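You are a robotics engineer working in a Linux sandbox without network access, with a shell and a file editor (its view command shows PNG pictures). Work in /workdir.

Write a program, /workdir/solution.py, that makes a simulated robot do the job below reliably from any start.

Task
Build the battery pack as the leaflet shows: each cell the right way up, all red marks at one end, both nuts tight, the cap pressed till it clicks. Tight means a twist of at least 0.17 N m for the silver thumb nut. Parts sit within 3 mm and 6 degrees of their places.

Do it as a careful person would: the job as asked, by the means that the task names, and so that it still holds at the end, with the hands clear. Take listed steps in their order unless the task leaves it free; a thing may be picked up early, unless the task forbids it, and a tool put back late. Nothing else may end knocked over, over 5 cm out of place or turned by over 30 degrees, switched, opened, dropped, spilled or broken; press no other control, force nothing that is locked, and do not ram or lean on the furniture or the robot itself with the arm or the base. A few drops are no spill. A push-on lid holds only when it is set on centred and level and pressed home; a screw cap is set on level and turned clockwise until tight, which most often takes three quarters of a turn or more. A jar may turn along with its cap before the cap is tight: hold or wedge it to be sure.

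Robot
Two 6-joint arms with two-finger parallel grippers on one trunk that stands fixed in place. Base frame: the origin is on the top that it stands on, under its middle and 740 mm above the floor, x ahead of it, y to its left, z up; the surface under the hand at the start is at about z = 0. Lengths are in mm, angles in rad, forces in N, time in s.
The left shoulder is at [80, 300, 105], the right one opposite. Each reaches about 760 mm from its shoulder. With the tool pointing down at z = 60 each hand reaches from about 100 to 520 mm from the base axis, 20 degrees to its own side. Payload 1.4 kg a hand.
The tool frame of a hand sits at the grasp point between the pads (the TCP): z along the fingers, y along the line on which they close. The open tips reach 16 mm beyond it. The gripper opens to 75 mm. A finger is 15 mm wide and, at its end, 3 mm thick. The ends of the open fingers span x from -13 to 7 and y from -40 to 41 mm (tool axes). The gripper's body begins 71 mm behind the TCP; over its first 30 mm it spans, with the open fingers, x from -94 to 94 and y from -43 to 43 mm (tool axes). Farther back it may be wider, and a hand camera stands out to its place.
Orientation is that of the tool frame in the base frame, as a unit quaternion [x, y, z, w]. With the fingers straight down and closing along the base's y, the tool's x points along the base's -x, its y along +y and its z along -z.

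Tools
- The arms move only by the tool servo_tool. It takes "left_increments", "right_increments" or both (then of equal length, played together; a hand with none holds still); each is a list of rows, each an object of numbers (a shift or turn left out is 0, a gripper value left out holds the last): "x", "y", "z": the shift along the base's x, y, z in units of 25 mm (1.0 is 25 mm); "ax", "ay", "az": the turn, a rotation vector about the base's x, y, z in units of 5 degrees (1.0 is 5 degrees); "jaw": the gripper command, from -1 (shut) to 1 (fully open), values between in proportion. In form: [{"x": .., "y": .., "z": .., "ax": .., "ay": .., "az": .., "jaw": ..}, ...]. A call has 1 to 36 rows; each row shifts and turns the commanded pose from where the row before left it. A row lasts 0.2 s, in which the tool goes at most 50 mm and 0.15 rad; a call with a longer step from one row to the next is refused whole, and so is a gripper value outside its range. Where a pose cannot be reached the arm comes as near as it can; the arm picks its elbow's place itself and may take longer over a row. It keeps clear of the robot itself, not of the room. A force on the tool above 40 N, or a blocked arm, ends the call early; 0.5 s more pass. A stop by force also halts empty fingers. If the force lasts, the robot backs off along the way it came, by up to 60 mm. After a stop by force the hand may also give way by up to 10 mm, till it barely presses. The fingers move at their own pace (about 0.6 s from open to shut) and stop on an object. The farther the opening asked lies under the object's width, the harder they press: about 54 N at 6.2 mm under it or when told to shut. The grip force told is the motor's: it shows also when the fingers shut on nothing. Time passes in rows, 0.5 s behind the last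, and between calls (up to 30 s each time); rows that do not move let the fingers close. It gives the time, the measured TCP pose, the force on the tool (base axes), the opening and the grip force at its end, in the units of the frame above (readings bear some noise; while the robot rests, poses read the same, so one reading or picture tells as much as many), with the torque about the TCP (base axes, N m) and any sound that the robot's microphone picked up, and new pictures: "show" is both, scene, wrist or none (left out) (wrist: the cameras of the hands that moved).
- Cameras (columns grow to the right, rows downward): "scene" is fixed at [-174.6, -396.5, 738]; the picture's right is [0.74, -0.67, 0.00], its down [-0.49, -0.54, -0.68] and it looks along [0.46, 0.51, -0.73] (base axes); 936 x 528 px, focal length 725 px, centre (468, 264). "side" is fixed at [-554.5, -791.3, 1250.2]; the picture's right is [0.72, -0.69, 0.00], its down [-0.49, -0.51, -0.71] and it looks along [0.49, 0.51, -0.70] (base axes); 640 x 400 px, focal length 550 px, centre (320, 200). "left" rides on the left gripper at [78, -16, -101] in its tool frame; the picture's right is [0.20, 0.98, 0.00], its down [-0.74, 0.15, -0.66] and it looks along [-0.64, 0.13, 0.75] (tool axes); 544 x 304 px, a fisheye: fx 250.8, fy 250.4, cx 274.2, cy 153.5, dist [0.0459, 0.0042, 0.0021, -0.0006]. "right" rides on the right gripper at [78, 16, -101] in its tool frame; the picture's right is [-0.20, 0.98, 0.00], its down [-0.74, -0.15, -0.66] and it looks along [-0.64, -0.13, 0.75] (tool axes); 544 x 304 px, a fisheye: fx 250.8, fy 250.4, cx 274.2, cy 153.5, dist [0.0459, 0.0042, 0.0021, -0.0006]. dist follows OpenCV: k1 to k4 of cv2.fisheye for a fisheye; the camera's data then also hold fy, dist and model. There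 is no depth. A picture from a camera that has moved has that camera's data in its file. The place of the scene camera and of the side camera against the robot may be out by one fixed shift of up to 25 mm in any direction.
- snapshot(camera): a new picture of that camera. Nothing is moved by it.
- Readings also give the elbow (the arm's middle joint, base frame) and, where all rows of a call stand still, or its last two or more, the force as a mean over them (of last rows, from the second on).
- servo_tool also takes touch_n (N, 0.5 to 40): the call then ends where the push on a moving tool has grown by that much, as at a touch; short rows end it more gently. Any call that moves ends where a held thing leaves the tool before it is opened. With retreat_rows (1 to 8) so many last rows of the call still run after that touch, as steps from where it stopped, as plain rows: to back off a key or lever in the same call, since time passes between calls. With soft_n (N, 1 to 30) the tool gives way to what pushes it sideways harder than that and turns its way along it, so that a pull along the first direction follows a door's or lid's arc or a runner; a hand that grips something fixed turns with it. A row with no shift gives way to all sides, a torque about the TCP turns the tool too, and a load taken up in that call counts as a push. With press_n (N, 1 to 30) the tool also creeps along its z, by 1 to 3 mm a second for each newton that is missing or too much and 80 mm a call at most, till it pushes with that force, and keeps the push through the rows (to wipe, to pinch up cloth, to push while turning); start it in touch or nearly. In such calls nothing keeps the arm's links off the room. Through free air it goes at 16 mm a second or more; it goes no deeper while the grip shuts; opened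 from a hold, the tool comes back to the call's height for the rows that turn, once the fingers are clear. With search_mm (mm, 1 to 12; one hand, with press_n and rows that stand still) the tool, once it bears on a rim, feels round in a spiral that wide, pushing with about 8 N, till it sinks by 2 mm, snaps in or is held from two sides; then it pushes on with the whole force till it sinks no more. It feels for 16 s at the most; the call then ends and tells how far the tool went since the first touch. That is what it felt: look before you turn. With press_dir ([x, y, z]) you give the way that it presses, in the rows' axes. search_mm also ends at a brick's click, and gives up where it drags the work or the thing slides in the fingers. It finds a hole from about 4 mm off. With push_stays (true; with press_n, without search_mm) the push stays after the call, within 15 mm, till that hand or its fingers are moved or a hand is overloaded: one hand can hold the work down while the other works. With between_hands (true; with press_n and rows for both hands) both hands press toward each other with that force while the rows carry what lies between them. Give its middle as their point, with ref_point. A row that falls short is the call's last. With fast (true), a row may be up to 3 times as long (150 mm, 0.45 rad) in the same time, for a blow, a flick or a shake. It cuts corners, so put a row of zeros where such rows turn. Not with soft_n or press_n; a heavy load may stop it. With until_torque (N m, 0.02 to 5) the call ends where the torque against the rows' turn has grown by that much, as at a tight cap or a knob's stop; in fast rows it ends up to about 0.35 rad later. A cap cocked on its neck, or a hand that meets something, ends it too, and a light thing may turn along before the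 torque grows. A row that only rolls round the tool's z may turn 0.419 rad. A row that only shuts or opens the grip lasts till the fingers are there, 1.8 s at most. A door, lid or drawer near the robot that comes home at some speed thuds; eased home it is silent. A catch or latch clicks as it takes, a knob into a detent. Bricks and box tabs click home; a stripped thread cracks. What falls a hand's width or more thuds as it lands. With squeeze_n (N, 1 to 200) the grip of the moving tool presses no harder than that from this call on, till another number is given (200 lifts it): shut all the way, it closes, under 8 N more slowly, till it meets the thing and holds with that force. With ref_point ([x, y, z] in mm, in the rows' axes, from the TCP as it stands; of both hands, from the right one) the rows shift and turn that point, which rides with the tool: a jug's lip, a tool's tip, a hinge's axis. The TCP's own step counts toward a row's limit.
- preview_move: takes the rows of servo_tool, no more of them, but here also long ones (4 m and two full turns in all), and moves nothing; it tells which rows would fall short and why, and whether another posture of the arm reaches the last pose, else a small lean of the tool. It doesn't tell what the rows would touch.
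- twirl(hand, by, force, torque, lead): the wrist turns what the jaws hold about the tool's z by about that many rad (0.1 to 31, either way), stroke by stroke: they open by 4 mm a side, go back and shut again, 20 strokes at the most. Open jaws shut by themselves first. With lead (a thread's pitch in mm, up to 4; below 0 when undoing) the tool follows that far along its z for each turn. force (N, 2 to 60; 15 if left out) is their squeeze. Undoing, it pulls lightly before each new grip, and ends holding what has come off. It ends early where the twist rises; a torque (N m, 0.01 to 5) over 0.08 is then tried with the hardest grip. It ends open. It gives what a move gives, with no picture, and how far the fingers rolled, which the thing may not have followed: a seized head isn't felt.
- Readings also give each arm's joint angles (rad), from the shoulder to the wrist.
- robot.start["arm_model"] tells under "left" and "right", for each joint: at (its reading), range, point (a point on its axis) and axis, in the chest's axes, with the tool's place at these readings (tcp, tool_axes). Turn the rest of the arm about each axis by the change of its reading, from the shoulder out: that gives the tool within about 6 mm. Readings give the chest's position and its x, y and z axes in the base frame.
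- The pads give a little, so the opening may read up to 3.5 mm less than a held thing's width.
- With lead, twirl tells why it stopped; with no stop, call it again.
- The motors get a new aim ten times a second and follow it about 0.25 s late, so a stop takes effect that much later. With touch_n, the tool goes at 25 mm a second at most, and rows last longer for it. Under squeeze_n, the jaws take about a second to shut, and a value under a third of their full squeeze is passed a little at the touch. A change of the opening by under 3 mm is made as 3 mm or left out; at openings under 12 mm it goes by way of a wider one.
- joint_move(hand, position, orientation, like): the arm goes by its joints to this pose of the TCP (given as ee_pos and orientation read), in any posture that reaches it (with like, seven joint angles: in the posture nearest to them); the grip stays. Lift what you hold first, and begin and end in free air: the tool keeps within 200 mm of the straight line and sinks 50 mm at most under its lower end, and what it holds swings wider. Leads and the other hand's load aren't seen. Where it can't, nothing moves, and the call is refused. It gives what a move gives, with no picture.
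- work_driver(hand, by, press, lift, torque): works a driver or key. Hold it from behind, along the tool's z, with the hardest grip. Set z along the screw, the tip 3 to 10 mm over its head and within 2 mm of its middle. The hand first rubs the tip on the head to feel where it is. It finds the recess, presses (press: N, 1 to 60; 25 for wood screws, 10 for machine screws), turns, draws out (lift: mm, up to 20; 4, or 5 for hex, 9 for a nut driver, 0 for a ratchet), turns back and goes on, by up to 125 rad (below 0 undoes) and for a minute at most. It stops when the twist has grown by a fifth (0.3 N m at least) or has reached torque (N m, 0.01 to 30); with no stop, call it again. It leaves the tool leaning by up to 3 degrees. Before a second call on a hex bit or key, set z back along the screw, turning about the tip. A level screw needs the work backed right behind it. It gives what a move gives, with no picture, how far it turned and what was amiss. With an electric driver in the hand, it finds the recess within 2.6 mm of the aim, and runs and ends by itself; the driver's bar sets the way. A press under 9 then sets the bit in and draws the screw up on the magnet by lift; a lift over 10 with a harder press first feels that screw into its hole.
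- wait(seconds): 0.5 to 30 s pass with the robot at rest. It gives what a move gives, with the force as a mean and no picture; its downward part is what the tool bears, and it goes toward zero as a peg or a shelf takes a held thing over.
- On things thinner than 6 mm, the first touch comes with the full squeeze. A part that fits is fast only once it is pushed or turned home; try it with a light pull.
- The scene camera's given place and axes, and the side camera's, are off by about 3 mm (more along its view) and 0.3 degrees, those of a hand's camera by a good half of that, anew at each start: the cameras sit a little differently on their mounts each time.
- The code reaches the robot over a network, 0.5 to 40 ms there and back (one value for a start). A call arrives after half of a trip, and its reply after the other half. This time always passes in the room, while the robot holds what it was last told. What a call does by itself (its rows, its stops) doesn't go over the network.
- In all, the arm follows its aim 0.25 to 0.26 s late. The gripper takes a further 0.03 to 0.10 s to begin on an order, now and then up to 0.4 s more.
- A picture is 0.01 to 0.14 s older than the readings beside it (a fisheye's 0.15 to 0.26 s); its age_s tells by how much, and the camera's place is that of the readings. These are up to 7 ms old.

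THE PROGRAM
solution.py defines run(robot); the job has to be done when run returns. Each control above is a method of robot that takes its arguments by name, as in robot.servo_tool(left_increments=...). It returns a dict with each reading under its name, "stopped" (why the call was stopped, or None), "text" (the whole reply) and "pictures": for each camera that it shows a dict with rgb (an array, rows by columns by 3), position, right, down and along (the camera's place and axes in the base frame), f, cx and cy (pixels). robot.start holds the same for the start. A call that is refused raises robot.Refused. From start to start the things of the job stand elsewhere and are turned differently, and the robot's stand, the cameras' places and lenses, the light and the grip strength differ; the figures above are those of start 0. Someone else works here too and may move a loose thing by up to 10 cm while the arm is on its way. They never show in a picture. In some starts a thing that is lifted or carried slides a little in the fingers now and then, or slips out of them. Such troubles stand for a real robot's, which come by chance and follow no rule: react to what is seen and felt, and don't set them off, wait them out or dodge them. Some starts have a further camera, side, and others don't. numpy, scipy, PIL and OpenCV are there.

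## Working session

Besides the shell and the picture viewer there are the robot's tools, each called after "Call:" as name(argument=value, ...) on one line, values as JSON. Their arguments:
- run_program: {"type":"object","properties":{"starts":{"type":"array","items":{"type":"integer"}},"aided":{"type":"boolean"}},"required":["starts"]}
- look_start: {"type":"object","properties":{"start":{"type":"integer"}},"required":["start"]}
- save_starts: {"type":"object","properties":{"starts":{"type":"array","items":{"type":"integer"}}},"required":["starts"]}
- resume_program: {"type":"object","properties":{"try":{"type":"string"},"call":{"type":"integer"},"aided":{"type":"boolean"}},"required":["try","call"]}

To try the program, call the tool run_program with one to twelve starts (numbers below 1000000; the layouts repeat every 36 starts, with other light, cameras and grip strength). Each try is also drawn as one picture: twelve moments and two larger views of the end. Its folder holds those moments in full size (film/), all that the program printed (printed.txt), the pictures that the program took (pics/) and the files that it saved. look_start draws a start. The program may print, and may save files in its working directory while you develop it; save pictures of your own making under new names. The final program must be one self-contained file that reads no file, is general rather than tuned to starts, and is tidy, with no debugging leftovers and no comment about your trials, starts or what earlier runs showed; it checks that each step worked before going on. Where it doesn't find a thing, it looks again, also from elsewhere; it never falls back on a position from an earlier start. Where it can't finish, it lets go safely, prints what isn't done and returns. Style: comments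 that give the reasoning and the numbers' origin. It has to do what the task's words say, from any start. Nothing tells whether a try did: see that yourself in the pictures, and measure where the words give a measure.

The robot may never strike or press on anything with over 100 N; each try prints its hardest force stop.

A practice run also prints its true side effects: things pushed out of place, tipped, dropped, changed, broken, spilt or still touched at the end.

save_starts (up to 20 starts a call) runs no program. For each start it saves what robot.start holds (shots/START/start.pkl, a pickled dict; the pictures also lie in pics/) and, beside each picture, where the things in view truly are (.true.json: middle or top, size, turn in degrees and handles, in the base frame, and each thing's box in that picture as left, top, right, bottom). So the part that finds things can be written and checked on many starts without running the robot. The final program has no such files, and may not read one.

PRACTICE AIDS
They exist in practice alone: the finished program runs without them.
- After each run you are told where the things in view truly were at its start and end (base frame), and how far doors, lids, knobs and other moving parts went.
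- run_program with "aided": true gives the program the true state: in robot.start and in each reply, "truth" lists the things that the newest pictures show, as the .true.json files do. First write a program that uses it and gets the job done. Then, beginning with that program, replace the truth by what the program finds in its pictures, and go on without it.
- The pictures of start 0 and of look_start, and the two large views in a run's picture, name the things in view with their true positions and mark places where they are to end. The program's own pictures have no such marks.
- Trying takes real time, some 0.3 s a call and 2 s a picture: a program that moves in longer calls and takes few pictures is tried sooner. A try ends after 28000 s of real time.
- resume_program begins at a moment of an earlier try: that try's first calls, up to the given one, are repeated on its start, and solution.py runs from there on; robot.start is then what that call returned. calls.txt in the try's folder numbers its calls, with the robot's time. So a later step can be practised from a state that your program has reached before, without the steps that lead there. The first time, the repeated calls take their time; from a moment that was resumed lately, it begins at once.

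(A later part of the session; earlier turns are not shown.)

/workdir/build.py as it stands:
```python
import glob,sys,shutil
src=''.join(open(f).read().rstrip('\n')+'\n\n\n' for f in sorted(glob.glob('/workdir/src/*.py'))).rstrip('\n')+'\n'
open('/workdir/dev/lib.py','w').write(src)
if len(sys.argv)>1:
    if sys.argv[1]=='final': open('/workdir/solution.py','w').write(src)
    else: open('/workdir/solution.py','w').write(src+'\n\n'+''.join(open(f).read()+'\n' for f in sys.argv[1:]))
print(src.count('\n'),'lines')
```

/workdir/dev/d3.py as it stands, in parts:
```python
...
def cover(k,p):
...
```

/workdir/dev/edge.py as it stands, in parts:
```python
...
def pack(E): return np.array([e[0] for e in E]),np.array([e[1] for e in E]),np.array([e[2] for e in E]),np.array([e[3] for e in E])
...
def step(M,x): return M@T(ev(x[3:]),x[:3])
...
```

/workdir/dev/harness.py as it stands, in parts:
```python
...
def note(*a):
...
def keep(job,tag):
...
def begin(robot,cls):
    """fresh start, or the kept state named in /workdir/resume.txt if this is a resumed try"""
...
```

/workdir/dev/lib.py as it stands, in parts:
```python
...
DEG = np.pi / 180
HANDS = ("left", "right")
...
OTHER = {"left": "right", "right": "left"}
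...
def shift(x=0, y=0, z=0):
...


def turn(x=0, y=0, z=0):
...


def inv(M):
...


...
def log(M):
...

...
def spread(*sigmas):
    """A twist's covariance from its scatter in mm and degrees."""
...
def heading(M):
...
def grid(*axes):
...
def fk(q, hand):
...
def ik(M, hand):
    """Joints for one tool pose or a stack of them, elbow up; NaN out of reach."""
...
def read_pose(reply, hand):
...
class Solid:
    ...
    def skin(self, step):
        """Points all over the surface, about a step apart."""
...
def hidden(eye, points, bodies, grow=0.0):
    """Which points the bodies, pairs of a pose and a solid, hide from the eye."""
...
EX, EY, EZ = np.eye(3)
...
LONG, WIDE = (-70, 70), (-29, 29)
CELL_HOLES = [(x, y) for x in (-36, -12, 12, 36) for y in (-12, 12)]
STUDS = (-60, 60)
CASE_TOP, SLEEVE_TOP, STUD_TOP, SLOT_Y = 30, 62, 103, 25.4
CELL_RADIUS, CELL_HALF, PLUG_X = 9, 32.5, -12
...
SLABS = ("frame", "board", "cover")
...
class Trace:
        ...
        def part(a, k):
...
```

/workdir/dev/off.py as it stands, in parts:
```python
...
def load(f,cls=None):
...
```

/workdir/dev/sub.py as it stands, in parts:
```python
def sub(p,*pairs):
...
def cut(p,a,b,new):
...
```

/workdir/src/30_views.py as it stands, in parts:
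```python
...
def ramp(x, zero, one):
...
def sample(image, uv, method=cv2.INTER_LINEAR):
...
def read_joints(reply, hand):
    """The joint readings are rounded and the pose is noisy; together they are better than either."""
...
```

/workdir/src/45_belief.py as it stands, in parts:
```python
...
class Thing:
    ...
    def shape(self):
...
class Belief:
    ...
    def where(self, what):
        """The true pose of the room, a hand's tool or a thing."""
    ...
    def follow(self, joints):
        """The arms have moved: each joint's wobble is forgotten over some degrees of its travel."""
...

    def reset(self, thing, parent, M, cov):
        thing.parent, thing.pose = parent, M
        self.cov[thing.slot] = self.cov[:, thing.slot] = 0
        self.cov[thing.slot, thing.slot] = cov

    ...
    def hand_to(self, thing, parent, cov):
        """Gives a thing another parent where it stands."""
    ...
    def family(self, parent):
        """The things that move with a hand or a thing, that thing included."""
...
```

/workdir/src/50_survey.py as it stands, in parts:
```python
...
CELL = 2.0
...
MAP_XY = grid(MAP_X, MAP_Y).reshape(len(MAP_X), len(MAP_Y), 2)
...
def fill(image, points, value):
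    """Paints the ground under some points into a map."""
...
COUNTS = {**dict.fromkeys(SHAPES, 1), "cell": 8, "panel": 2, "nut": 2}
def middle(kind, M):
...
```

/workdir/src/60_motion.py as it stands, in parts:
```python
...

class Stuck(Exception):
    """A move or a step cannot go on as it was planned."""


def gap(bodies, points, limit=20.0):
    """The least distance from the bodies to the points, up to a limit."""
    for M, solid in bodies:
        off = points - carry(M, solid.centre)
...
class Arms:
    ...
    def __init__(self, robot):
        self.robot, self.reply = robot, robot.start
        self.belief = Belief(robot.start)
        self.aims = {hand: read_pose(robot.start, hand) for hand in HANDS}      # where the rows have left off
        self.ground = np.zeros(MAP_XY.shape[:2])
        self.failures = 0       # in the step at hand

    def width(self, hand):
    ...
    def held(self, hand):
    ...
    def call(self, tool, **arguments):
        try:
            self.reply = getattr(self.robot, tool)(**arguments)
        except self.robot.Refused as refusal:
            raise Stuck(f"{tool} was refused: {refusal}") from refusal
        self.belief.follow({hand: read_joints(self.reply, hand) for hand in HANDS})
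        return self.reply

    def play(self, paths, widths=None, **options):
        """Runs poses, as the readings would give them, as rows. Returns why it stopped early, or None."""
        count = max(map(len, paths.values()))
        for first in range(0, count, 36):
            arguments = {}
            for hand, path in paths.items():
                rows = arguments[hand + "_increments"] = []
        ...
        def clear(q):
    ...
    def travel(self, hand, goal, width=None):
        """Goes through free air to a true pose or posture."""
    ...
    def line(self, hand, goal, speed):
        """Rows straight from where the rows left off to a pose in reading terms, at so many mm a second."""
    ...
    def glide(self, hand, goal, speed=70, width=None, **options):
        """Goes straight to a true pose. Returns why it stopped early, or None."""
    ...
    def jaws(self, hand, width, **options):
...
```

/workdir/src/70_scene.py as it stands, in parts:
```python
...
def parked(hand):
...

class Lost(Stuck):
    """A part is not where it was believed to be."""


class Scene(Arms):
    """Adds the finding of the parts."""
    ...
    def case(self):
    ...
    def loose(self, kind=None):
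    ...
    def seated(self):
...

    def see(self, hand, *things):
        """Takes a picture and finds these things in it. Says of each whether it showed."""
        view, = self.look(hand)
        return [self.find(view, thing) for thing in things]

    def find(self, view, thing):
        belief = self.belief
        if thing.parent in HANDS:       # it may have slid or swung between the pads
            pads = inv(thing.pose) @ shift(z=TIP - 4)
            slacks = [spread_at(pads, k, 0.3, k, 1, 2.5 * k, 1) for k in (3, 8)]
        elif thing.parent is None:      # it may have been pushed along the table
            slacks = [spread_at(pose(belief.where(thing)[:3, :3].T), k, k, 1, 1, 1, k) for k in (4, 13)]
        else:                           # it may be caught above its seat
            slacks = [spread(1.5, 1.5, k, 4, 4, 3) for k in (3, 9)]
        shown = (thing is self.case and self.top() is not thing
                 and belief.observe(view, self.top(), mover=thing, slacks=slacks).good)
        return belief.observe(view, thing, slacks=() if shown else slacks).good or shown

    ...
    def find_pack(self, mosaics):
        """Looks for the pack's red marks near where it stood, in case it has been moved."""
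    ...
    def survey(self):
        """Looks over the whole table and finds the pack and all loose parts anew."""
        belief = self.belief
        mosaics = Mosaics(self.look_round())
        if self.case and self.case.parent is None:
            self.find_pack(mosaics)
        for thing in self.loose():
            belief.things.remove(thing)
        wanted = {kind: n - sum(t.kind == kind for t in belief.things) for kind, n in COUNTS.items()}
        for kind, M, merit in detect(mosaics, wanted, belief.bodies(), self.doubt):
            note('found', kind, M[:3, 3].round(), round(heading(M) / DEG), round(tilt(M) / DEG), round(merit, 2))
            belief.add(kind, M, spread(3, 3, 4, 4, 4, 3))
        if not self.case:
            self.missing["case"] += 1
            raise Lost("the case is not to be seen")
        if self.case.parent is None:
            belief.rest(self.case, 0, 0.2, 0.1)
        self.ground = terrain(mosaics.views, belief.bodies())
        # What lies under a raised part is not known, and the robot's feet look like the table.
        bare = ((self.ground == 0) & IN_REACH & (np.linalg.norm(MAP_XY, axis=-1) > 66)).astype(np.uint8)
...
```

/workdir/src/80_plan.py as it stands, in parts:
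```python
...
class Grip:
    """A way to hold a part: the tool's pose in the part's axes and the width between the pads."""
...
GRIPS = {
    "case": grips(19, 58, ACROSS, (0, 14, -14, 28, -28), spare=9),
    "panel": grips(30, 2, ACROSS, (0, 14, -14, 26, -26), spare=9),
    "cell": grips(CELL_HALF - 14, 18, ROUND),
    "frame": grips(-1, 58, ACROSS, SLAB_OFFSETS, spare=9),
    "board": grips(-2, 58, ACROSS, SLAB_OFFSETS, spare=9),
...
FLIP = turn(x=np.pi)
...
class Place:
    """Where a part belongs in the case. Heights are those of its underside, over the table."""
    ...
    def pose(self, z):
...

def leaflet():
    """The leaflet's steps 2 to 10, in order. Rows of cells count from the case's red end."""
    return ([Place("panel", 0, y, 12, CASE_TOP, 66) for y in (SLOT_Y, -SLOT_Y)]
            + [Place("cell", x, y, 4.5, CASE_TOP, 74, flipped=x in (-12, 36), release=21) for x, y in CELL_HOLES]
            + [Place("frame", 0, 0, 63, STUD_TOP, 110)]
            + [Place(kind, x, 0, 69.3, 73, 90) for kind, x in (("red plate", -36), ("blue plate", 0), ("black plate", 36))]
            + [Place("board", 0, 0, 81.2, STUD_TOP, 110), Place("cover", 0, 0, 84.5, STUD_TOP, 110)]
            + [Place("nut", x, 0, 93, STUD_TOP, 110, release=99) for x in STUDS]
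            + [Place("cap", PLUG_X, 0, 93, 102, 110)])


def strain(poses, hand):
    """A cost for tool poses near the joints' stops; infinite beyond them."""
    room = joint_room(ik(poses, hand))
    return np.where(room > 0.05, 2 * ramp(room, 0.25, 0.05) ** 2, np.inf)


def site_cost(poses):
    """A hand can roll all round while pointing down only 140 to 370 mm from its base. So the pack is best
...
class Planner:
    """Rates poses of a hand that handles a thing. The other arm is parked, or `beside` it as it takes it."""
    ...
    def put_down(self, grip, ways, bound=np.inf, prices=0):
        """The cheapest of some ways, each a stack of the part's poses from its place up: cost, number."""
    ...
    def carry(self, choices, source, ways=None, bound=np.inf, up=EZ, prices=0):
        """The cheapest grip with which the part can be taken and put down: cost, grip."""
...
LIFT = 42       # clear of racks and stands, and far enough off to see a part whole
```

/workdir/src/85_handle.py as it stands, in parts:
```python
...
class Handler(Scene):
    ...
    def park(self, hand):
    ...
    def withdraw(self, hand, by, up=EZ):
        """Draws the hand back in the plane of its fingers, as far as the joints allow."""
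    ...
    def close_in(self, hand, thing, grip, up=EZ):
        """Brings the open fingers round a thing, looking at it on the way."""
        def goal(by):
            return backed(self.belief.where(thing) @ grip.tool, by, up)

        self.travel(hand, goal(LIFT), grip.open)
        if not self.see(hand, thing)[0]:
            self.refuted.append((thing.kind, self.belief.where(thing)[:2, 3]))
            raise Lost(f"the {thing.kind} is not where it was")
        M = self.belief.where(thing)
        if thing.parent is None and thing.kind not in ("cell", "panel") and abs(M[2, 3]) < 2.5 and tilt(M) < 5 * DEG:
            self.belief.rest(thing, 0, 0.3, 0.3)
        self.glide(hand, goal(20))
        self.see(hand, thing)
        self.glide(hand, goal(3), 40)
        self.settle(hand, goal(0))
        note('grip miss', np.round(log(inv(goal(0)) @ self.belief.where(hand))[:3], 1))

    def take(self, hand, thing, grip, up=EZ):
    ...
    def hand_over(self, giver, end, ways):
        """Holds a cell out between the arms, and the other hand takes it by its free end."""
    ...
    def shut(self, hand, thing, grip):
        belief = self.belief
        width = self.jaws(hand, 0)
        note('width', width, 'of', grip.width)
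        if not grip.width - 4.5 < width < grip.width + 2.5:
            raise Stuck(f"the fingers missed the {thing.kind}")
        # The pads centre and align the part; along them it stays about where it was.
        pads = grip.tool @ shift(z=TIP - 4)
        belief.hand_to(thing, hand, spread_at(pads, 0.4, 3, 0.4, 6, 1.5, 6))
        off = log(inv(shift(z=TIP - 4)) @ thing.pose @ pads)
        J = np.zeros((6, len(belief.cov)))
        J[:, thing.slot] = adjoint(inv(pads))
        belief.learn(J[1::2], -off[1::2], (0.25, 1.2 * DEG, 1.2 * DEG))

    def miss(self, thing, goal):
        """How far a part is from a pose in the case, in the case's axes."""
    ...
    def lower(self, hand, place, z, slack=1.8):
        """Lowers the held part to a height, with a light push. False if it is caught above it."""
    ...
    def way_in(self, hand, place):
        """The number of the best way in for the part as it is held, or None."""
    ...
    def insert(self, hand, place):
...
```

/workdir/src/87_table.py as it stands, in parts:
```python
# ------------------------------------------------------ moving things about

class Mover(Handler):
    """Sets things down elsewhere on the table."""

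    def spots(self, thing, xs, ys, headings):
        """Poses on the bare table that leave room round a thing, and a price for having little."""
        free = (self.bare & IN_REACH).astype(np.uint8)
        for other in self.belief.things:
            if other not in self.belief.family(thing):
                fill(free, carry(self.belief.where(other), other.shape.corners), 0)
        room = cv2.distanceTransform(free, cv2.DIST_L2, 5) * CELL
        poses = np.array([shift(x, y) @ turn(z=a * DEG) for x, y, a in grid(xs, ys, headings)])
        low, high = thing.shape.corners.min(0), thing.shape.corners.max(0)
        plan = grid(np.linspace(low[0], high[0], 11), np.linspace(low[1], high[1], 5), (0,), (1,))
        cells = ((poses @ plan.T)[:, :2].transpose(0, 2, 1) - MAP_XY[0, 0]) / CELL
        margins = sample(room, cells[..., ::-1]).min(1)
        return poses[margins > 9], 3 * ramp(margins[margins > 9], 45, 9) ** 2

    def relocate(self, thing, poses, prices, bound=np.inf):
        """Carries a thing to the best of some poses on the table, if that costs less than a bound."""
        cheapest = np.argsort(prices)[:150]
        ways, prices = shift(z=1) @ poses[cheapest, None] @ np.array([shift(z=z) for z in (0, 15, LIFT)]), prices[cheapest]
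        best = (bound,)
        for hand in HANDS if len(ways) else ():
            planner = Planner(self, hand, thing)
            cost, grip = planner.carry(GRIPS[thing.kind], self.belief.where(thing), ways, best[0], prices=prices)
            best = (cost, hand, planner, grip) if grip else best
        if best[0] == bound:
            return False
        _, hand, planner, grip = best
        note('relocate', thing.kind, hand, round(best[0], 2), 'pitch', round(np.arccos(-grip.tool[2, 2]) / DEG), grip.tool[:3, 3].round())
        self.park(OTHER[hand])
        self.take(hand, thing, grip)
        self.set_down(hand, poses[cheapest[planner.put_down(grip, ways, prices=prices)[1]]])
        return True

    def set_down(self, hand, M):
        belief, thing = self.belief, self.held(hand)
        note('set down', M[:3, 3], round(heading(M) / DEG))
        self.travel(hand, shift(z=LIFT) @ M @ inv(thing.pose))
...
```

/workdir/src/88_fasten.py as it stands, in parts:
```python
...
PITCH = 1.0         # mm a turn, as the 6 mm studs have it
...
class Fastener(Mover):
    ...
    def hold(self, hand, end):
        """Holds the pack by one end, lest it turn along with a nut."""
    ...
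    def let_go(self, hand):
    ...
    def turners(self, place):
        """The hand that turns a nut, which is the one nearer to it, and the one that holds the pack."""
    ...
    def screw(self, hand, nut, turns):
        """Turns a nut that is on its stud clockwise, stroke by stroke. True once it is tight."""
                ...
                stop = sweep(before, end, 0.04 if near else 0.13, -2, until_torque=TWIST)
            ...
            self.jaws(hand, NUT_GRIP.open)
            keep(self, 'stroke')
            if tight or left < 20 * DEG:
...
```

View /workdir/start0/pics/000_scene.png

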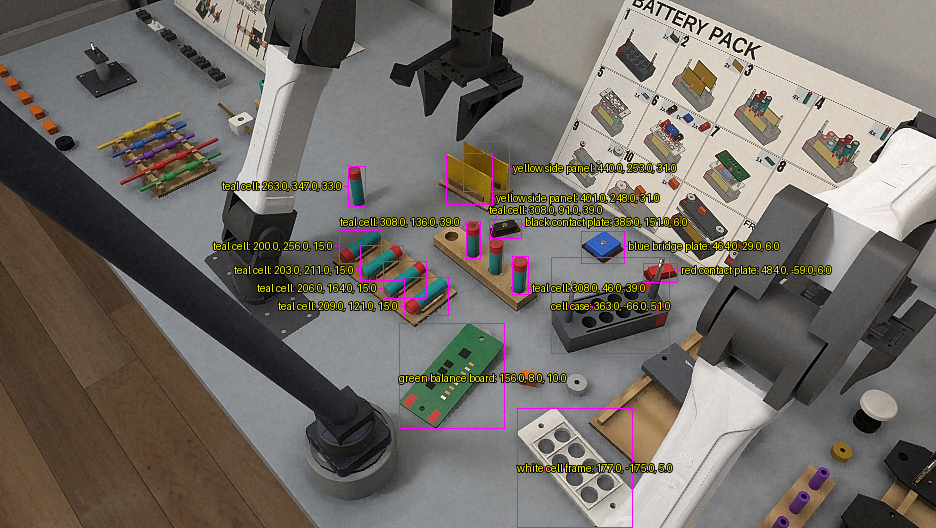

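```bash
cd /workdir && grep -i "heard\|snap" runs/035_start1/trace.txt | cut -c1-300 | head; cat > /tmp/e1.py <<'EOF'
from sub import *
sub('60_motion.py',
('''class Stuck(Exception):
    """A move or a step cannot go on as it was planned."""
''','''class Stuck(Exception):
    """A move or a step cannot go on as it was planned."""


class Lost(Stuck):
    """A part is not where it was believed to be."""
'''),
('''        self.failures = 0       # in the step at hand
''','''        self.grasps = {}        # each hand's width as it last shut on a part
        self.failures = 0       # in the step at hand
'''),
('''        self.belief.follow({hand: read_joints(self.reply, hand) for hand in HANDS})
        return self.reply
''','''        self.belief.follow({hand: read_joints(self.reply, hand) for hand in HANDS})
        for hand, thing in zip(HANDS, map(self.held, HANDS)):
            if thing and self.width(hand) < self.grasps[hand] / 2:
                self.aims = {h: read_pose(self.reply, h) for h in HANDS}
                self.belief.hand_to(thing, None, spread(20, 20, 20, 9, 9, 9))
                self.belief.forget(thing)
                raise Lost(f"the {thing.kind} slipped from the fingers")
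        return self.reply
'''))
sub('45_belief.py',
('''    def reset(self, thing, parent, M, cov):''','''    def forget(self, thing):
        """A loose part has to be found anew. The case is kept, as the pack is sought near where it was."""
        if thing.kind != "case":
            self.things.remove(thing)

    def reset(self, thing, parent, M, cov):'''))
sub('70_scene.py',
('''class Lost(Stuck):
    """A part is not where it was believed to be."""


''',''),
('''    def see(self, hand''','''    def astray(self, thing):
        """Whether a loose part lies on the pack."""
        x, y, z = middle(thing.kind, inv(self.belief.where(self.case)) @ self.belief.where(thing))
        return abs(x) < LONG[1] + 5 and abs(y) < WIDE[1] + 5 and z > 20

    def see(self, hand'''),
('''        if self.case and self.case.parent is None:
            self.find_pack(mosaics)
        for thing in self.loose():
            belief.things.remove(thing)
''','''        for thing in self.loose():
            if not self.astray(thing):
                belief.forget(thing)
        if self.case and self.case.parent is None:
            self.find_pack(mosaics)
'''))
sub('85_handle.py',
('''            self.refuted.append((thing.kind, self.belief.where(thing)[:2, 3]))
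''','''            if thing.parent is None:
                self.refuted.append((thing.kind, self.belief.where(thing)[:2, 3]))
                self.belief.forget(thing)
'''),
('''        width = self.jaws(hand, 0)
''','''        width = self.grasps[hand] = self.jaws(hand, 0)
'''))
open('/workdir/src/87_table.py','w').write('''# ------------------------------------------------------ moving things about

def footprint_gap(poses, points):
    """How far the nearest of some points is from the case's outline, for each of its poses."""
    local = (points[:, :2] - poses[..., None, :2, 3]) @ poses[..., :2, :2]
    return np.linalg.norm(np.maximum(np.abs(local) - (LONG[1], WIDE[1]), 0), axis=-1).min(-1)


class Mover(Handler):
    """Sets things down elsewhere on the table, and gets the part for a place into a hand."""

    def spots(self, thing, xs, ys, headings, but=()):
        """Poses on the bare table that leave room round a thing, and a price for having little."""
        free = self.bare.astype(np.uint8)
        for other in self.belief.things:
            if other not in (*but, *self.belief.family(thing)):
                fill(free, carry(self.belief.where(other), other.shape.corners), 0)
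        room = cv2.distanceTransform(free, cv2.DIST_L2, 5) * CELL
        poses = np.array([shift(x, y) for x, y in grid(xs, ys)])[:, None] @ [turn(z=a * DEG) for a in headings]
        poses, low, high = poses.reshape(-1, 4, 4), thing.shape.corners.min(0), thing.shape.corners.max(0)
        plan = grid(np.linspace(low[0], high[0], 11), np.linspace(low[1], high[1], 5), (0,), (1,))
        cells = ((poses @ plan.T)[:, :2].transpose(0, 2, 1) - MAP_XY[0, 0]) / CELL
        margins = sample(room, cells[..., ::-1]).min(1)
        return poses[margins > 9], 3 * ramp(margins[margins > 9], 45, 9) ** 2

    def relocate(self, thing, poses, prices, bound=np.inf):
        """Carries a thing to the best of some poses on the table, if that costs less than a bound."""
        cheapest = np.argsort(prices)[:400]
        poses, prices, best = poses[cheapest], prices[cheapest], (bound, None, None, None)
        ways = np.stack([shift(z=z) @ poses for z in (1, 16, LIFT)], 1)
        for hand in () if not len(poses) else [thing.parent] if thing.parent else HANDS:
            planner = Planner(self, hand, thing)
            cost, grip = ((0, Grip(inv(thing.pose), self.width(hand), 0, 0)) if thing.parent else
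                          planner.carry(GRIPS[thing.kind], self.belief.where(thing), ways, best[0], prices=prices))
            way = planner.put_down(grip, ways, prices=prices)[1] if grip else None
            best = best if way is None else (cost, hand, grip, poses[way])
        cost, hand, grip, spot = best
        if grip:
            note('relocate', thing.kind, hand, round(cost, 2), 'pitch', round(np.arccos(-grip.tool[2, 2]) / DEG), grip.tool[:3, 3].round())
            self.park(OTHER[hand])
            if not thing.parent:
                self.take(hand, thing, grip)
            self.set_down(hand, spot)
        return grip is not None

    def set_down(self, hand, M):
        belief, thing = self.belief, self.held(hand)
        note('set down', M[:3, 3], round(heading(M) / DEG))
        self.travel(hand, shift(z=LIFT) @ M @ inv(thing.pose))
        self.see(hand, thing)
        self.glide(hand, shift(z=12) @ M @ inv(thing.pose), 50)
        self.glide(hand, shift(z=-1.5) @ M @ inv(thing.pose), 20)
        note('height', belief.where(thing)[2, 3].round(1))
        self.jaws(hand, self.width(hand) + 12)
        belief.hand_to(thing, None, spread(2.5, 2.5, 3, 3, 3, 2))
        belief.rest(thing, M[2, 3], 0.2, 0.1)
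        self.withdraw(hand, LIFT)
        self.see(hand, thing)

    def put_aside(self, thing, site=None):
        """Sets a part down well clear of the pack, or of its future site, where it can later be put in from."""
        site = self.belief.where(self.case) if site is None else site
        poses, prices = self.spots(thing, range(100, 461, 20), range(-400, 601, 20), range(0, 360, 30))
        moved = np.linalg.norm((poses - self.belief.where(thing))[:, :2, 3], axis=1)
        room = footprint_gap(site, poses[:, None, :2, 3].transpose(0, 1, 2)[:, 0, None]) - thing.shape.solids[0].radius
        prices += moved / 300 + 6 * ramp(moved, 130, 40) * (thing.parent is None) + 12 * ramp(room, 70, 0) ** 2
        taken = [t.place for t in self.seated()]
        ways = self.ways(next(p for p in PLACES if p.kind == thing.kind and p not in taken), site)
        onward = np.full(len(poses), 6.0)
        for hand, grip in itertools.product(HANDS, GRIPS[thing.kind]):
            cost = grip.cost + strain(ways @ grip.tool, hand).max(1).min()
            if cost < onward.min() + 0.7:
                onward = np.minimum(onward, cost + strain(poses @ grip.tool, hand))
        return self.relocate(thing, poses, prices + onward)

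    def site_case(self):
        """Moves the case to a site that suits the arms better, after the flat parts that lie in the way there."""
        area = range(130, 400, 12), range(-132, 133, 12), range(0, 360, 15)
        if self.case.parent is None:
            now = site_cost(self.belief.where(self.case))
            flat = [t for t in self.loose() if t.kind not in ("cell", "panel") and self.belief.where(t)[2, 3] < 4.5]
            poses, prices = self.spots(self.case, *area, flat)
            near = [footprint_gap(poses, carry(self.belief.where(t), t.shape.skin[::13])) < 30 for t in flat]
            prices += site_cost(poses) + sum(n * (2 if t.kind in SLABS else 0.8) for t, n in zip(flat, near))
            note('site', round(now, 1), len(prices) and round(prices.min(), 1))
            if not (prices < now - 1).any():
                return
            best = prices.argmin()
            for thing in itertools.compress(flat, [n[best] for n in near]):
                self.put_aside(self.uppermost(thing), poses[best])
        poses, prices = self.spots(self.case, *area)
        self.relocate(self.case, poses, prices + site_cost(poses), np.inf if self.case.parent else now + 2)

    def uppermost(self, thing):
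        """The part itself, or the one that lies on it."""
        points = carry(self.belief.where(thing), thing.shape.skin) + 3 * EZ
        for other in self.loose():
            over = [(self.belief.where(other), solid) for solid in other.shape.solids]
            if (other is not thing and other.kind not in ("cell", "panel")
                    and hidden(points[0] + 3000 * EZ, points, over, -1).mean() > 0.01):
                return other
        return thing

    def seek(self, kind):
        """Looks round for a kind of part. If none shows, a slab that lies raised is moved, as it may hide one."""
        self.survey()
        if not self.loose(kind):
            heights = {t: middle(t.kind, self.belief.where(t))[2] - t.shape.solids[0].centre[2]
                       for t in self.loose() if t.kind in SLABS}
            raised = sorted((t for t in heights if heights[t] > 3), key=lambda t: t.kind != "cover")
            if not any(self.put_aside(self.uppermost(t)) for t in raised):
                self.missing[kind] += 1

    def fetch(self, place):
        """Takes a part for a place, or does what has to be done before that."""
        things = self.loose(place.kind)
        if not things:
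            return self.seek(place.kind)
        things = [t for t in things if self.astray(t)] or things
        cost, hand, thing, grip = self.plan(place, [t for t in things if self.uppermost(t) is t])
        if grip:
            note('plan', place.kind, hand, round(cost, 2), 'pitch', round(np.arccos(np.clip(-grip.tool[2, 2], -1, 1)) / DEG), grip.tool[:3, 3].round())
            self.park(OTHER[hand])
            self.take(hand, thing, grip)
        elif place.kind == "cell" or not any(self.put_aside(self.uppermost(t)) for t in things):
            raise Lost(f"no hand can get at the {place.kind}")

    def bring(self, place):
        """Gets a part for a place into a hand, in a grip that it can be put in with. Returns that hand."""
        for _ in range(9):
            hand = next(filter(self.held, HANDS), None)
            thing = self.held(hand) if hand else None
            if thing is None:
                self.fetch(place)
            elif thing.kind == "cell":
                end, need = int(np.sign(inv(thing.pose)[2, 3])), -1 if place.flipped else 1
                if end == need and abs(thing.pose[2, 2]) > 0.7 and self.way_in(hand, place) is not None:
                    return hand
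                self.hand_over(hand, -end, self.ways(place) if -end == need else None)
            elif thing.kind == place.kind and self.way_in(hand, place) is not None:
                return hand
            elif not self.put_aside(thing):
                break
        raise Stuck(f"no {place.kind} could be brought")
''')
sub('87_table.py',("footprint_gap(site, poses[:, None, :2, 3].transpose(0, 1, 2)[:, 0, None])","footprint_gap(site, poses[:, None, :2, 3])"),
("(points[:, :2] - poses[..., None, :2, 3])","(points[..., :2] - poses[..., None, :2, 3])"))
cut('80_plan.py','def leaflet():','def strain','''# The leaflet's steps 2 to 10, in order. Rows of cells count from the case's red end.
PLACES = ([Place("panel", 0, y, 12, CASE_TOP, 66) for y in (SLOT_Y, -SLOT_Y)]
          + [Place("cell", x, y, 4.5, CASE_TOP, 74, flipped=x in (-12, 36), release=21) for x, y in CELL_HOLES]
          + [Place("frame", 0, 0, 63, STUD_TOP, 110)]
          + [Place(kind, x, 0, 69.3, 73, 90) for kind, x in (("red plate", -36), ("blue plate", 0), ("black plate", 36))]
          + [Place("board", 0, 0, 81.2, STUD_TOP, 110), Place("cover", 0, 0, 84.5, STUD_TOP, 110)]
          + [Place("nut", x, 0, 93, STUD_TOP, 110, release=99) for x in STUDS]
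          + [Place("cap", PLUG_X, 0, 93, 102, 110)])


''')
s=open('/workdir/src/88_fasten.py').read()
s+='''
    def run_down(self, place, tight):
        """Screws a nut down until it is tight, or else to within a millimetre or two of the cover."""
        nut = next(t for t in self.seated() if t.place is place)
        hand, holder = self.turners(place)
        self.park(hand)
        self.hold(holder, -np.sign(place.x))
        for _ in range(3):
            turns = (nut.pose[2, 3] - place.seat) / PITCH
            stopped = self.screw(hand, nut, turns + (3 if tight else -1))
            done = nut.pose[2, 3] < place.seat + 2 and (stopped or not tight)
            if done:
                break
        self.park(hand)
        self.let_go(holder)
        if not done:
            raise Stuck("the nut does not go down")

    def goes_in(self, hand, place):
        """The cap slips 2 mm over its plug and then has to be pressed. The arm gives by about 2 mm for each
        newton, so the aim sinks in small steps, by 60 mm at most, until the click is heard."""
        if place.kind != "cap":
            return super().goes_in(hand, place)
        if not self.lower(hand, place, place.entry - 2, 1.2):
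            return False
        clicked, rest = False, self.reply[hand + "_contact_force"][2]
        for _ in range(24):
            stop = self.play({hand: self.line(hand, shift(z=-2.5) @ self.aims[hand], 10)})
            clicked = any(word in str(self.reply.get("heard")) for word in ("snap", "click"))
            note('press', self.miss(self.held(hand), place.pose(93)).round(2), self.reply[hand + '_contact_force'], clicked)
            if clicked or stop or self.reply[hand + "_contact_force"][2] - rest > 30:
                break
        self.glide(hand, self.belief.where(hand), 20)
        return clicked
'''
open('/workdir/src/88_fasten.py','w').write(s)
open('/workdir/src/90_job.py','w').write('''# --------------------------------------------------------------------- job

TRIES = 6           # for each step


class Job(Fastener):
    def fit(self, place):
        self.insert(self.bring(place), place)

    def steps(self):
        """Words and deeds, in the leaflet's order. One nut alone would lever the cover up as it is tightened,
        so the first is only run near the cover and is tightened last."""
        *parts, first, second, cap = PLACES
        fits = {place: (f"put in the {place.kind} at x {place.x}, y {place.y} of the case", self.fit, place)
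                for place in PLACES}
        return ([("find the parts", self.survey), ("set the case between the arms", self.site_case)]
                + [fits[place] for place in parts]
                + [fits[first], ("run the first nut down", self.run_down, first, False),
                   fits[second], ("tighten the second nut", self.run_down, second, True),
                   ("tighten the first nut", self.run_down, first, True), fits[cap]])

    def back_off(self):
        """Frees the hands from wherever a failure left them. A part in a hand stays there."""
        for hand in sorted(HANDS, key=lambda h: self.held(h) is not None):
            tool = self.belief.where(hand)
            if self.held(hand) is None and np.abs(self.belief.joints[hand] - parked(hand)).max() > 0.1:
                self.jaws(hand, self.width(hand) + 12)
                self.withdraw(hand, LIFT, EZ if tool[2, 3] < 170 else -tool[:3, 2])
            elif tool[2, 3] < 170:
                self.withdraw(hand, LIFT)
            self.park(hand)

    def attempt(self, deed, *arguments):
        """Does a step. After a failure it backs off, looks round if something was lost, and tries again."""
        trouble, lost = None, False
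        for self.failures in range(TRIES):
            try:
                if trouble:
                    self.back_off()
                if lost and deed != self.survey:
                    self.survey()
                lost = False
                return deed(*arguments)
            except Stuck as failure:
                trouble, lost = failure, lost or isinstance(failure, Lost)
                note('FAILED', failure)
                print(f"{self.reply['t']:.0f} s: {failure}")
        raise trouble

    def finish(self):
        """Sets down whatever is still held and draws both hands clear."""
        self.back_off()
        for hand in filter(self.held, HANDS):
            thing = self.held(hand)
            poses, prices = self.spots(thing, range(100, 461, 20), range(-400, 401, 20), range(0, 360, 30))
            if thing.kind == "cell":
                poses = poses @ shift(z=CELL_HALF) @ (FLIP if inv(thing.pose)[2, 3] < 0 else np.eye(4))
            self.relocate(thing, poses, prices)
            self.park(hand)


def run(robot):
    job = Job(robot)
    steps = job.steps()
    try:
        while steps:
            job.attempt(*steps[0][1:])
            del steps[0]
        print("The pack is built.")
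    except Stuck as failure:
        print(f"Stopped, as {failure}. Not done:", *(words for words, *_ in steps), sep="\\n  ")
    try:
        job.attempt(job.finish)
    except Stuck as failure:
        print(f"The hands could not be drawn clear, as {failure}.")
''')
EOF
./py /tmp/e1.py && cat > dev/xrun.py <<'EOF'
def run(robot):
    job,res=begin(robot,Job)
    if not res: job.step=0
    else:
        for t in job.belief.things:
            if t.place: t.place=next(p for p in PLACES if (p.kind,p.x,p.y)==(t.place.kind,t.place.x,t.place.y))
    steps=job.steps();times=[]
    try:
        while job.step<min(len(steps),LAST):
            note('STEP',job.step,steps[job.step][0]);t=job.reply['t'];c=time.process_time()
            job.attempt(*steps[job.step][1:])
            job.step+=1;keep(job,f's{job.step}');times.append(round(job.reply['t']-t))
        print('built' if job.step==len(steps) else 'ended',job.reply['t'],'cpu',round(time.process_time()))
    except Stuck as e: print('STOPPED at',job.step,steps[job.step][0],e)
    note('times',times)
    if LAST>2: job.attempt(job.finish)
EOF
echo "LAST=99" > dev/all.py; echo "LAST=1" > dev/one.py
sed -i "s/keep(self, 'stroke')/pass/" src/88_fasten.py; sed -i '/^            pass$/d' src/88_fasten.py
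python3 build.py dev/harness.py dev/xrun.py dev/all.py && ./py -c "import lib" && cat dev/off.py dev/t3.py
```

```text
817 t1511.3  n2  l[245.2, -5.8, 111.9] F[0, -2, 8] w12.3  heard: snap
2281 lines
import sys;sys.path[:0]=['/workdir/dev','/workdir']
from draw import *;from mont import mont
import lib
lib.note=lambda *a:None;lib.keep=lambda *a:None
class _U(pickle.Unpickler):
    def persistent_load(s,i): return None
    def find_class(s,m,n): return getattr(lib,n) if hasattr(lib,n) and not m.startswith(('numpy','builtins','cv2')) else super().find_class(m,n)
def load(f,cls=None):
    cls=cls or getattr(lib,'Job',None) or lib.Handler
    f=sorted(glob.glob('/workdir/runs/'+f))[-1];job=cls.__new__(cls);job.__dict__.update(_U(open(f,'rb')).load());return job
import sys;sys.path[:0]=['/workdir/dev','/workdir']
from draw import *;from mont import mont
ims=[]
def load(s):
    lg=pickle.load(open(sorted(glob.glob(f'/workdir/runs/00[79]_start{s}/log.pkl')+glob.glob(f'/workdir/runs/010_start{s}/log.pkl'))[0],'rb'))
    b=Belief(lg[0][1]);views=[View(r,h) for _,r in lg[2:] for h in HANDS]
    for v in views: b.aim(v)
    calibrate(views,b)
    for v in views: v.maps={}
    for h in HANDS: b.white[h]=table_colour([v for v in views if v.hand==h])
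    for v in views: v.white=b.white[v.hand]
    return b,views
if __name__=='__main__':
  for s in map(int,sys.argv[1:]):
    t=time.time();b,views=load(s);found,fits=detect(views,COUNTS,[]);t1=time.time()-t
    H=terrain(views,[(M,x) for k,M,_ in found for x in SHAPES[k].solids]);o=''
    for k in COUNTS:
        q=[f[2] for f in found if f[0]==k];rej=[f[0] for f in fits if f[1]==k and not any(np.linalg.norm(middle(k,f[2])-middle(g[0],g[1]))<40 for g in found)]
        o+=f" {k[:3]} "+(f"{min(q):.2f}" if q else '-')+('' if len(q)==COUNTS[k] else f'[{len(q)}!]')+f"/{max(rej+[0]):.2f}"
    print(s,o.replace('0.','.'),f'{t1:.0f}s {time.time()-t:.0f}s')
    A=np.zeros(MAP_XY.shape[:2]+(3,));W=A[...,0]+1e-6
    for v in views:
        w,uv,seen=map_pixels(v,10);A[w]+=sample(v.balanced(),uv)*seen[...,None]*130;W[w]+=seen
    A=np.clip(A/W[...,None],0,255)[...,::-1].copy()
    for lv,c in((1,(0,200,0)),(30,(0,200,255)),(80,(0,0,255))):
        cv2.drawContours(A,cv2.findContours((H>lv).astype(np.uint8),cv2.RETR_LIST,cv2.CHAIN_APPROX_NONE)[0],-1,c,1)
    for k,M,_ in found: wire(A,lambda P:((P[:,:2]-MAP_XY[0,0])/CELL)[:,::-1],M,SHAPES[k].solids[0],(255,255,0))
    ims.append(A.astype(np.uint8)[::-1,::-1][20:,60:660].copy())
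  mont(ims,'/workdir/v/a.png',3,.9)
```

```bash
cd /workdir && cat > dev/dry.py <<'EOF'
"""planning dry run with a perfect arm: dry.py START|RUNDIR [v]"""
import sys;sys.path[:0]=['/workdir/dev','/workdir']
from off import *
import t3,off
np.set_printoptions(precision=2,suppress=True,linewidth=170)
V='v' in sys.argv
log_=[]
def note(*a):
    if V or a[0] in('site','relocate','set down','FAILED') or a[0]=='plan' and a[3]>(14 if a[1]=='cell' else 4): log_.append(' '.join(map(str,a)))
lib.note=note
class Dry(lib.Job):
    def call(s,tool,**k):
        r=s.reply=dict(s.reply);r['stopped']=None;r['text']='';r['heard']='snap'
        j=dict(s.belief.joints)
        for h in HANDS:
            rows=k.get(h+'_increments')
            if rows:
                r['t']+=(len(rows)*.2+.5)/sum(x+'_increments' in k for x in HANDS);j[h]=ik(s.aims[h],h)
                if 'jaw' in rows[0]: r[h+'_gripper_width']=(rows[0]['jaw']+1)*37.5 or s.want
        s.belief.joints=j;return r
    want=0
    def see(s,hand,*t): return [True]*len(t)
    def shut(s,hand,thing,grip): s.want=grip.width;super().shut(hand,thing,grip)
    def screw(s,hand,nut,turns):
        s.want=23;super().screw(hand,nut,.3);nut.pose[2,3]=93;return True
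    def survey(s): log_.append('SURVEY')
def state(a):
    if not a.isdigit(): return off.load(a+'/keep/*_s1.pkl',Dry)
    lg=pickle.load(open(sorted(glob.glob(f'/workdir/runs/00[79]_start{a}/log.pkl')+glob.glob(f'/workdir/runs/010_start{a}/log.pkl'))[0],'rb'))
    class R: start=lg[0][1]
    j=Dry(R);j.belief,views=t3.load(int(a));j.look_round=lambda:views;j.reply=dict(lg[-1][1]);lib.Scene.survey(j);del j.look_round
    j.belief.joints={h:parked(h) for h in HANDS};j.aims={h:fk(parked(h),h) for h in HANDS};return j
for a in sys.argv[1:]:
    if a=='v': continue
    f=f'/workdir/cache/{a}.pkl';os.makedirs('/workdir/cache',exist_ok=True)
    if a.isdigit() and os.path.exists(f): j=Dry.__new__(Dry);j.__dict__.update(pickle.load(open(f,'rb')))
    else:
        j=state(a);j.robot=None;j.reply.pop('pictures',0);pickle.dump(j.__dict__,open(f,'wb')) if a.isdigit() else 0
    t=time.time();log_.clear();lib.print=lambda *a,**k:None;lib.TRIES=2
    M=j.belief.where(j.case);miss=[k for k,n in COUNTS.items() if sum(t.kind==k for t in j.belief.things)<n]
    for i,(w,*d) in enumerate(j.steps()[1:],1):
        n=len(log_)
        try: j.attempt(*d)
        except Stuck as e: log_.append(f'GAVE UP {w}')
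        log_[n:]=[f'{i}:'+x for x in log_[n:]]
    print('==',a,'case',M[:2,3].round(),round(heading(M)/DEG),'missing',miss,'cpu',round(time.time()-t),'sim',round(j.reply['t']));print(*log_,sep='\n' if V else '; ',flush=True)
EOF
time ./py dev/dry.py 1 v 2>&1 | grep -v "grip miss\|hover\|lower\|width\|seated\|height" | cut -c1-150 | tail -70
```

```text
Traceback (most recent call last):
  File "/workdir/dev/dry.py", line 35, in <module>
    f=f'/workdir/cache/{a}.pkl';os.makedirs('/workdir/cache',exist_ok=True)
                                ^^
NameError: name 'os' is not defined. Did you forget to import 'os'?
real	0m0.560s
user	0m0.732s
sys	0m0.034s
```

```bash
cd /workdir && sed -i 's/^import t3,off/import t3,off,os/' dev/dry.py && time ./py dev/dry.py 1 v 2>&1 | grep -v "grip miss\|hover\|lower\|width\|seated\|height" | cut -c1-150 | tail -70
```

```text
== 1 case [337.  25.] -169 missing [] cpu 95 sim 686
1:site 20.6 0.0
1:relocate case right 0.56 pitch 16 [ 6. -0. 36.]
1:set down [274.  12.   0.] -105
2:plan panel left 0.2 pitch 8 [-18.   0.  47.]
3:plan panel left 1.3 pitch 8 [18. -0. 47.]
4:plan cell left 0.17 pitch 12 [-0.  2. 36.]
5:plan cell left 0.39 pitch 8 [-4.  0. 35.]
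6:plan cell right 5.79 pitch 78 [-14.   0.  32.]
6:show [389. -57. 233.] [-0.4  0.9  0.1] 0.17
7:plan cell left 6.33 pitch 98 [-13.   0.  26.]
7:show [360.  83. 251.] [-0.3 -1.   0.1] 0.44
8:plan cell left 0.26 pitch 8 [-2.  3. 35.]
9:plan cell left 0.76 pitch 24 [-2. -8. 35.]
10:plan cell left 6.09 pitch 98 [-13.   0.  26.]
10:show [336.  -4. 286.] [-0.2 -0.9  0.3] 0.1
11:plan cell left 11.07 pitch 82 [-13.  -0. -26.]
11:show [338. 123. 285.] [-0.2 -1.  -0. ] 0.0
11:show [258. -18. 276.] [0.2 1.  0.1] 0.93
12:plan frame right 0.09 pitch 8 [-4.  0. 16.]
13:plan red plate right 0.8 pitch 8 [ 4. -0. 21.]
14:plan blue plate right 2.04 pitch 8 [ 4. -0. 21.]
15:plan black plate right 1.02 pitch 16 [-6.  0. 21.]
16:plan board right 1.6 pitch 8 [ 4. -0. 15.]
17:plan cover right 1.91 pitch 16 [34. -0. 18.]
18:plan nut left 0.07 pitch 8 [ 0.  4. 20.]
19:hold 23.5
19:span 196 412
19:stroke 108 None [0.01, 0.02, 0.01] 99.0
19:nut [-60.    0.   98.7] False
20:plan nut right 0.16 pitch 12 [-2.  0. 20.]
21:hold 23.5
21:span 296 528
21:stroke 108 None [0.01, -0.02, -0.01] 99.0
21:nut [60.   0.  98.7] False
22:hold 23
22:span 196 412
22:stroke 108 None [0.01, 0.02, 0.01] 93.0
22:nut [-60.   0.  93.] False
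23:plan cap left 1.05 pitch 8 [ 4. -0. 21.]
23:press [-0.18 -0.21  2.48 -0.   -0.   -3.14] [-2.1, -1.7, -0.7] True
real	1m52.598s
user	2m0.123s
sys	0m0.962s
```

```bash
cd /workdir
(OMP_NUM_THREADS=1 OPENBLAS_NUM_THREADS=1 ./py dev/dry.py 0 2 3 4 5 6 7 8 9 10 11 > /tmp/dry1.txt 2>&1 &)
```

```text
(no output)
```

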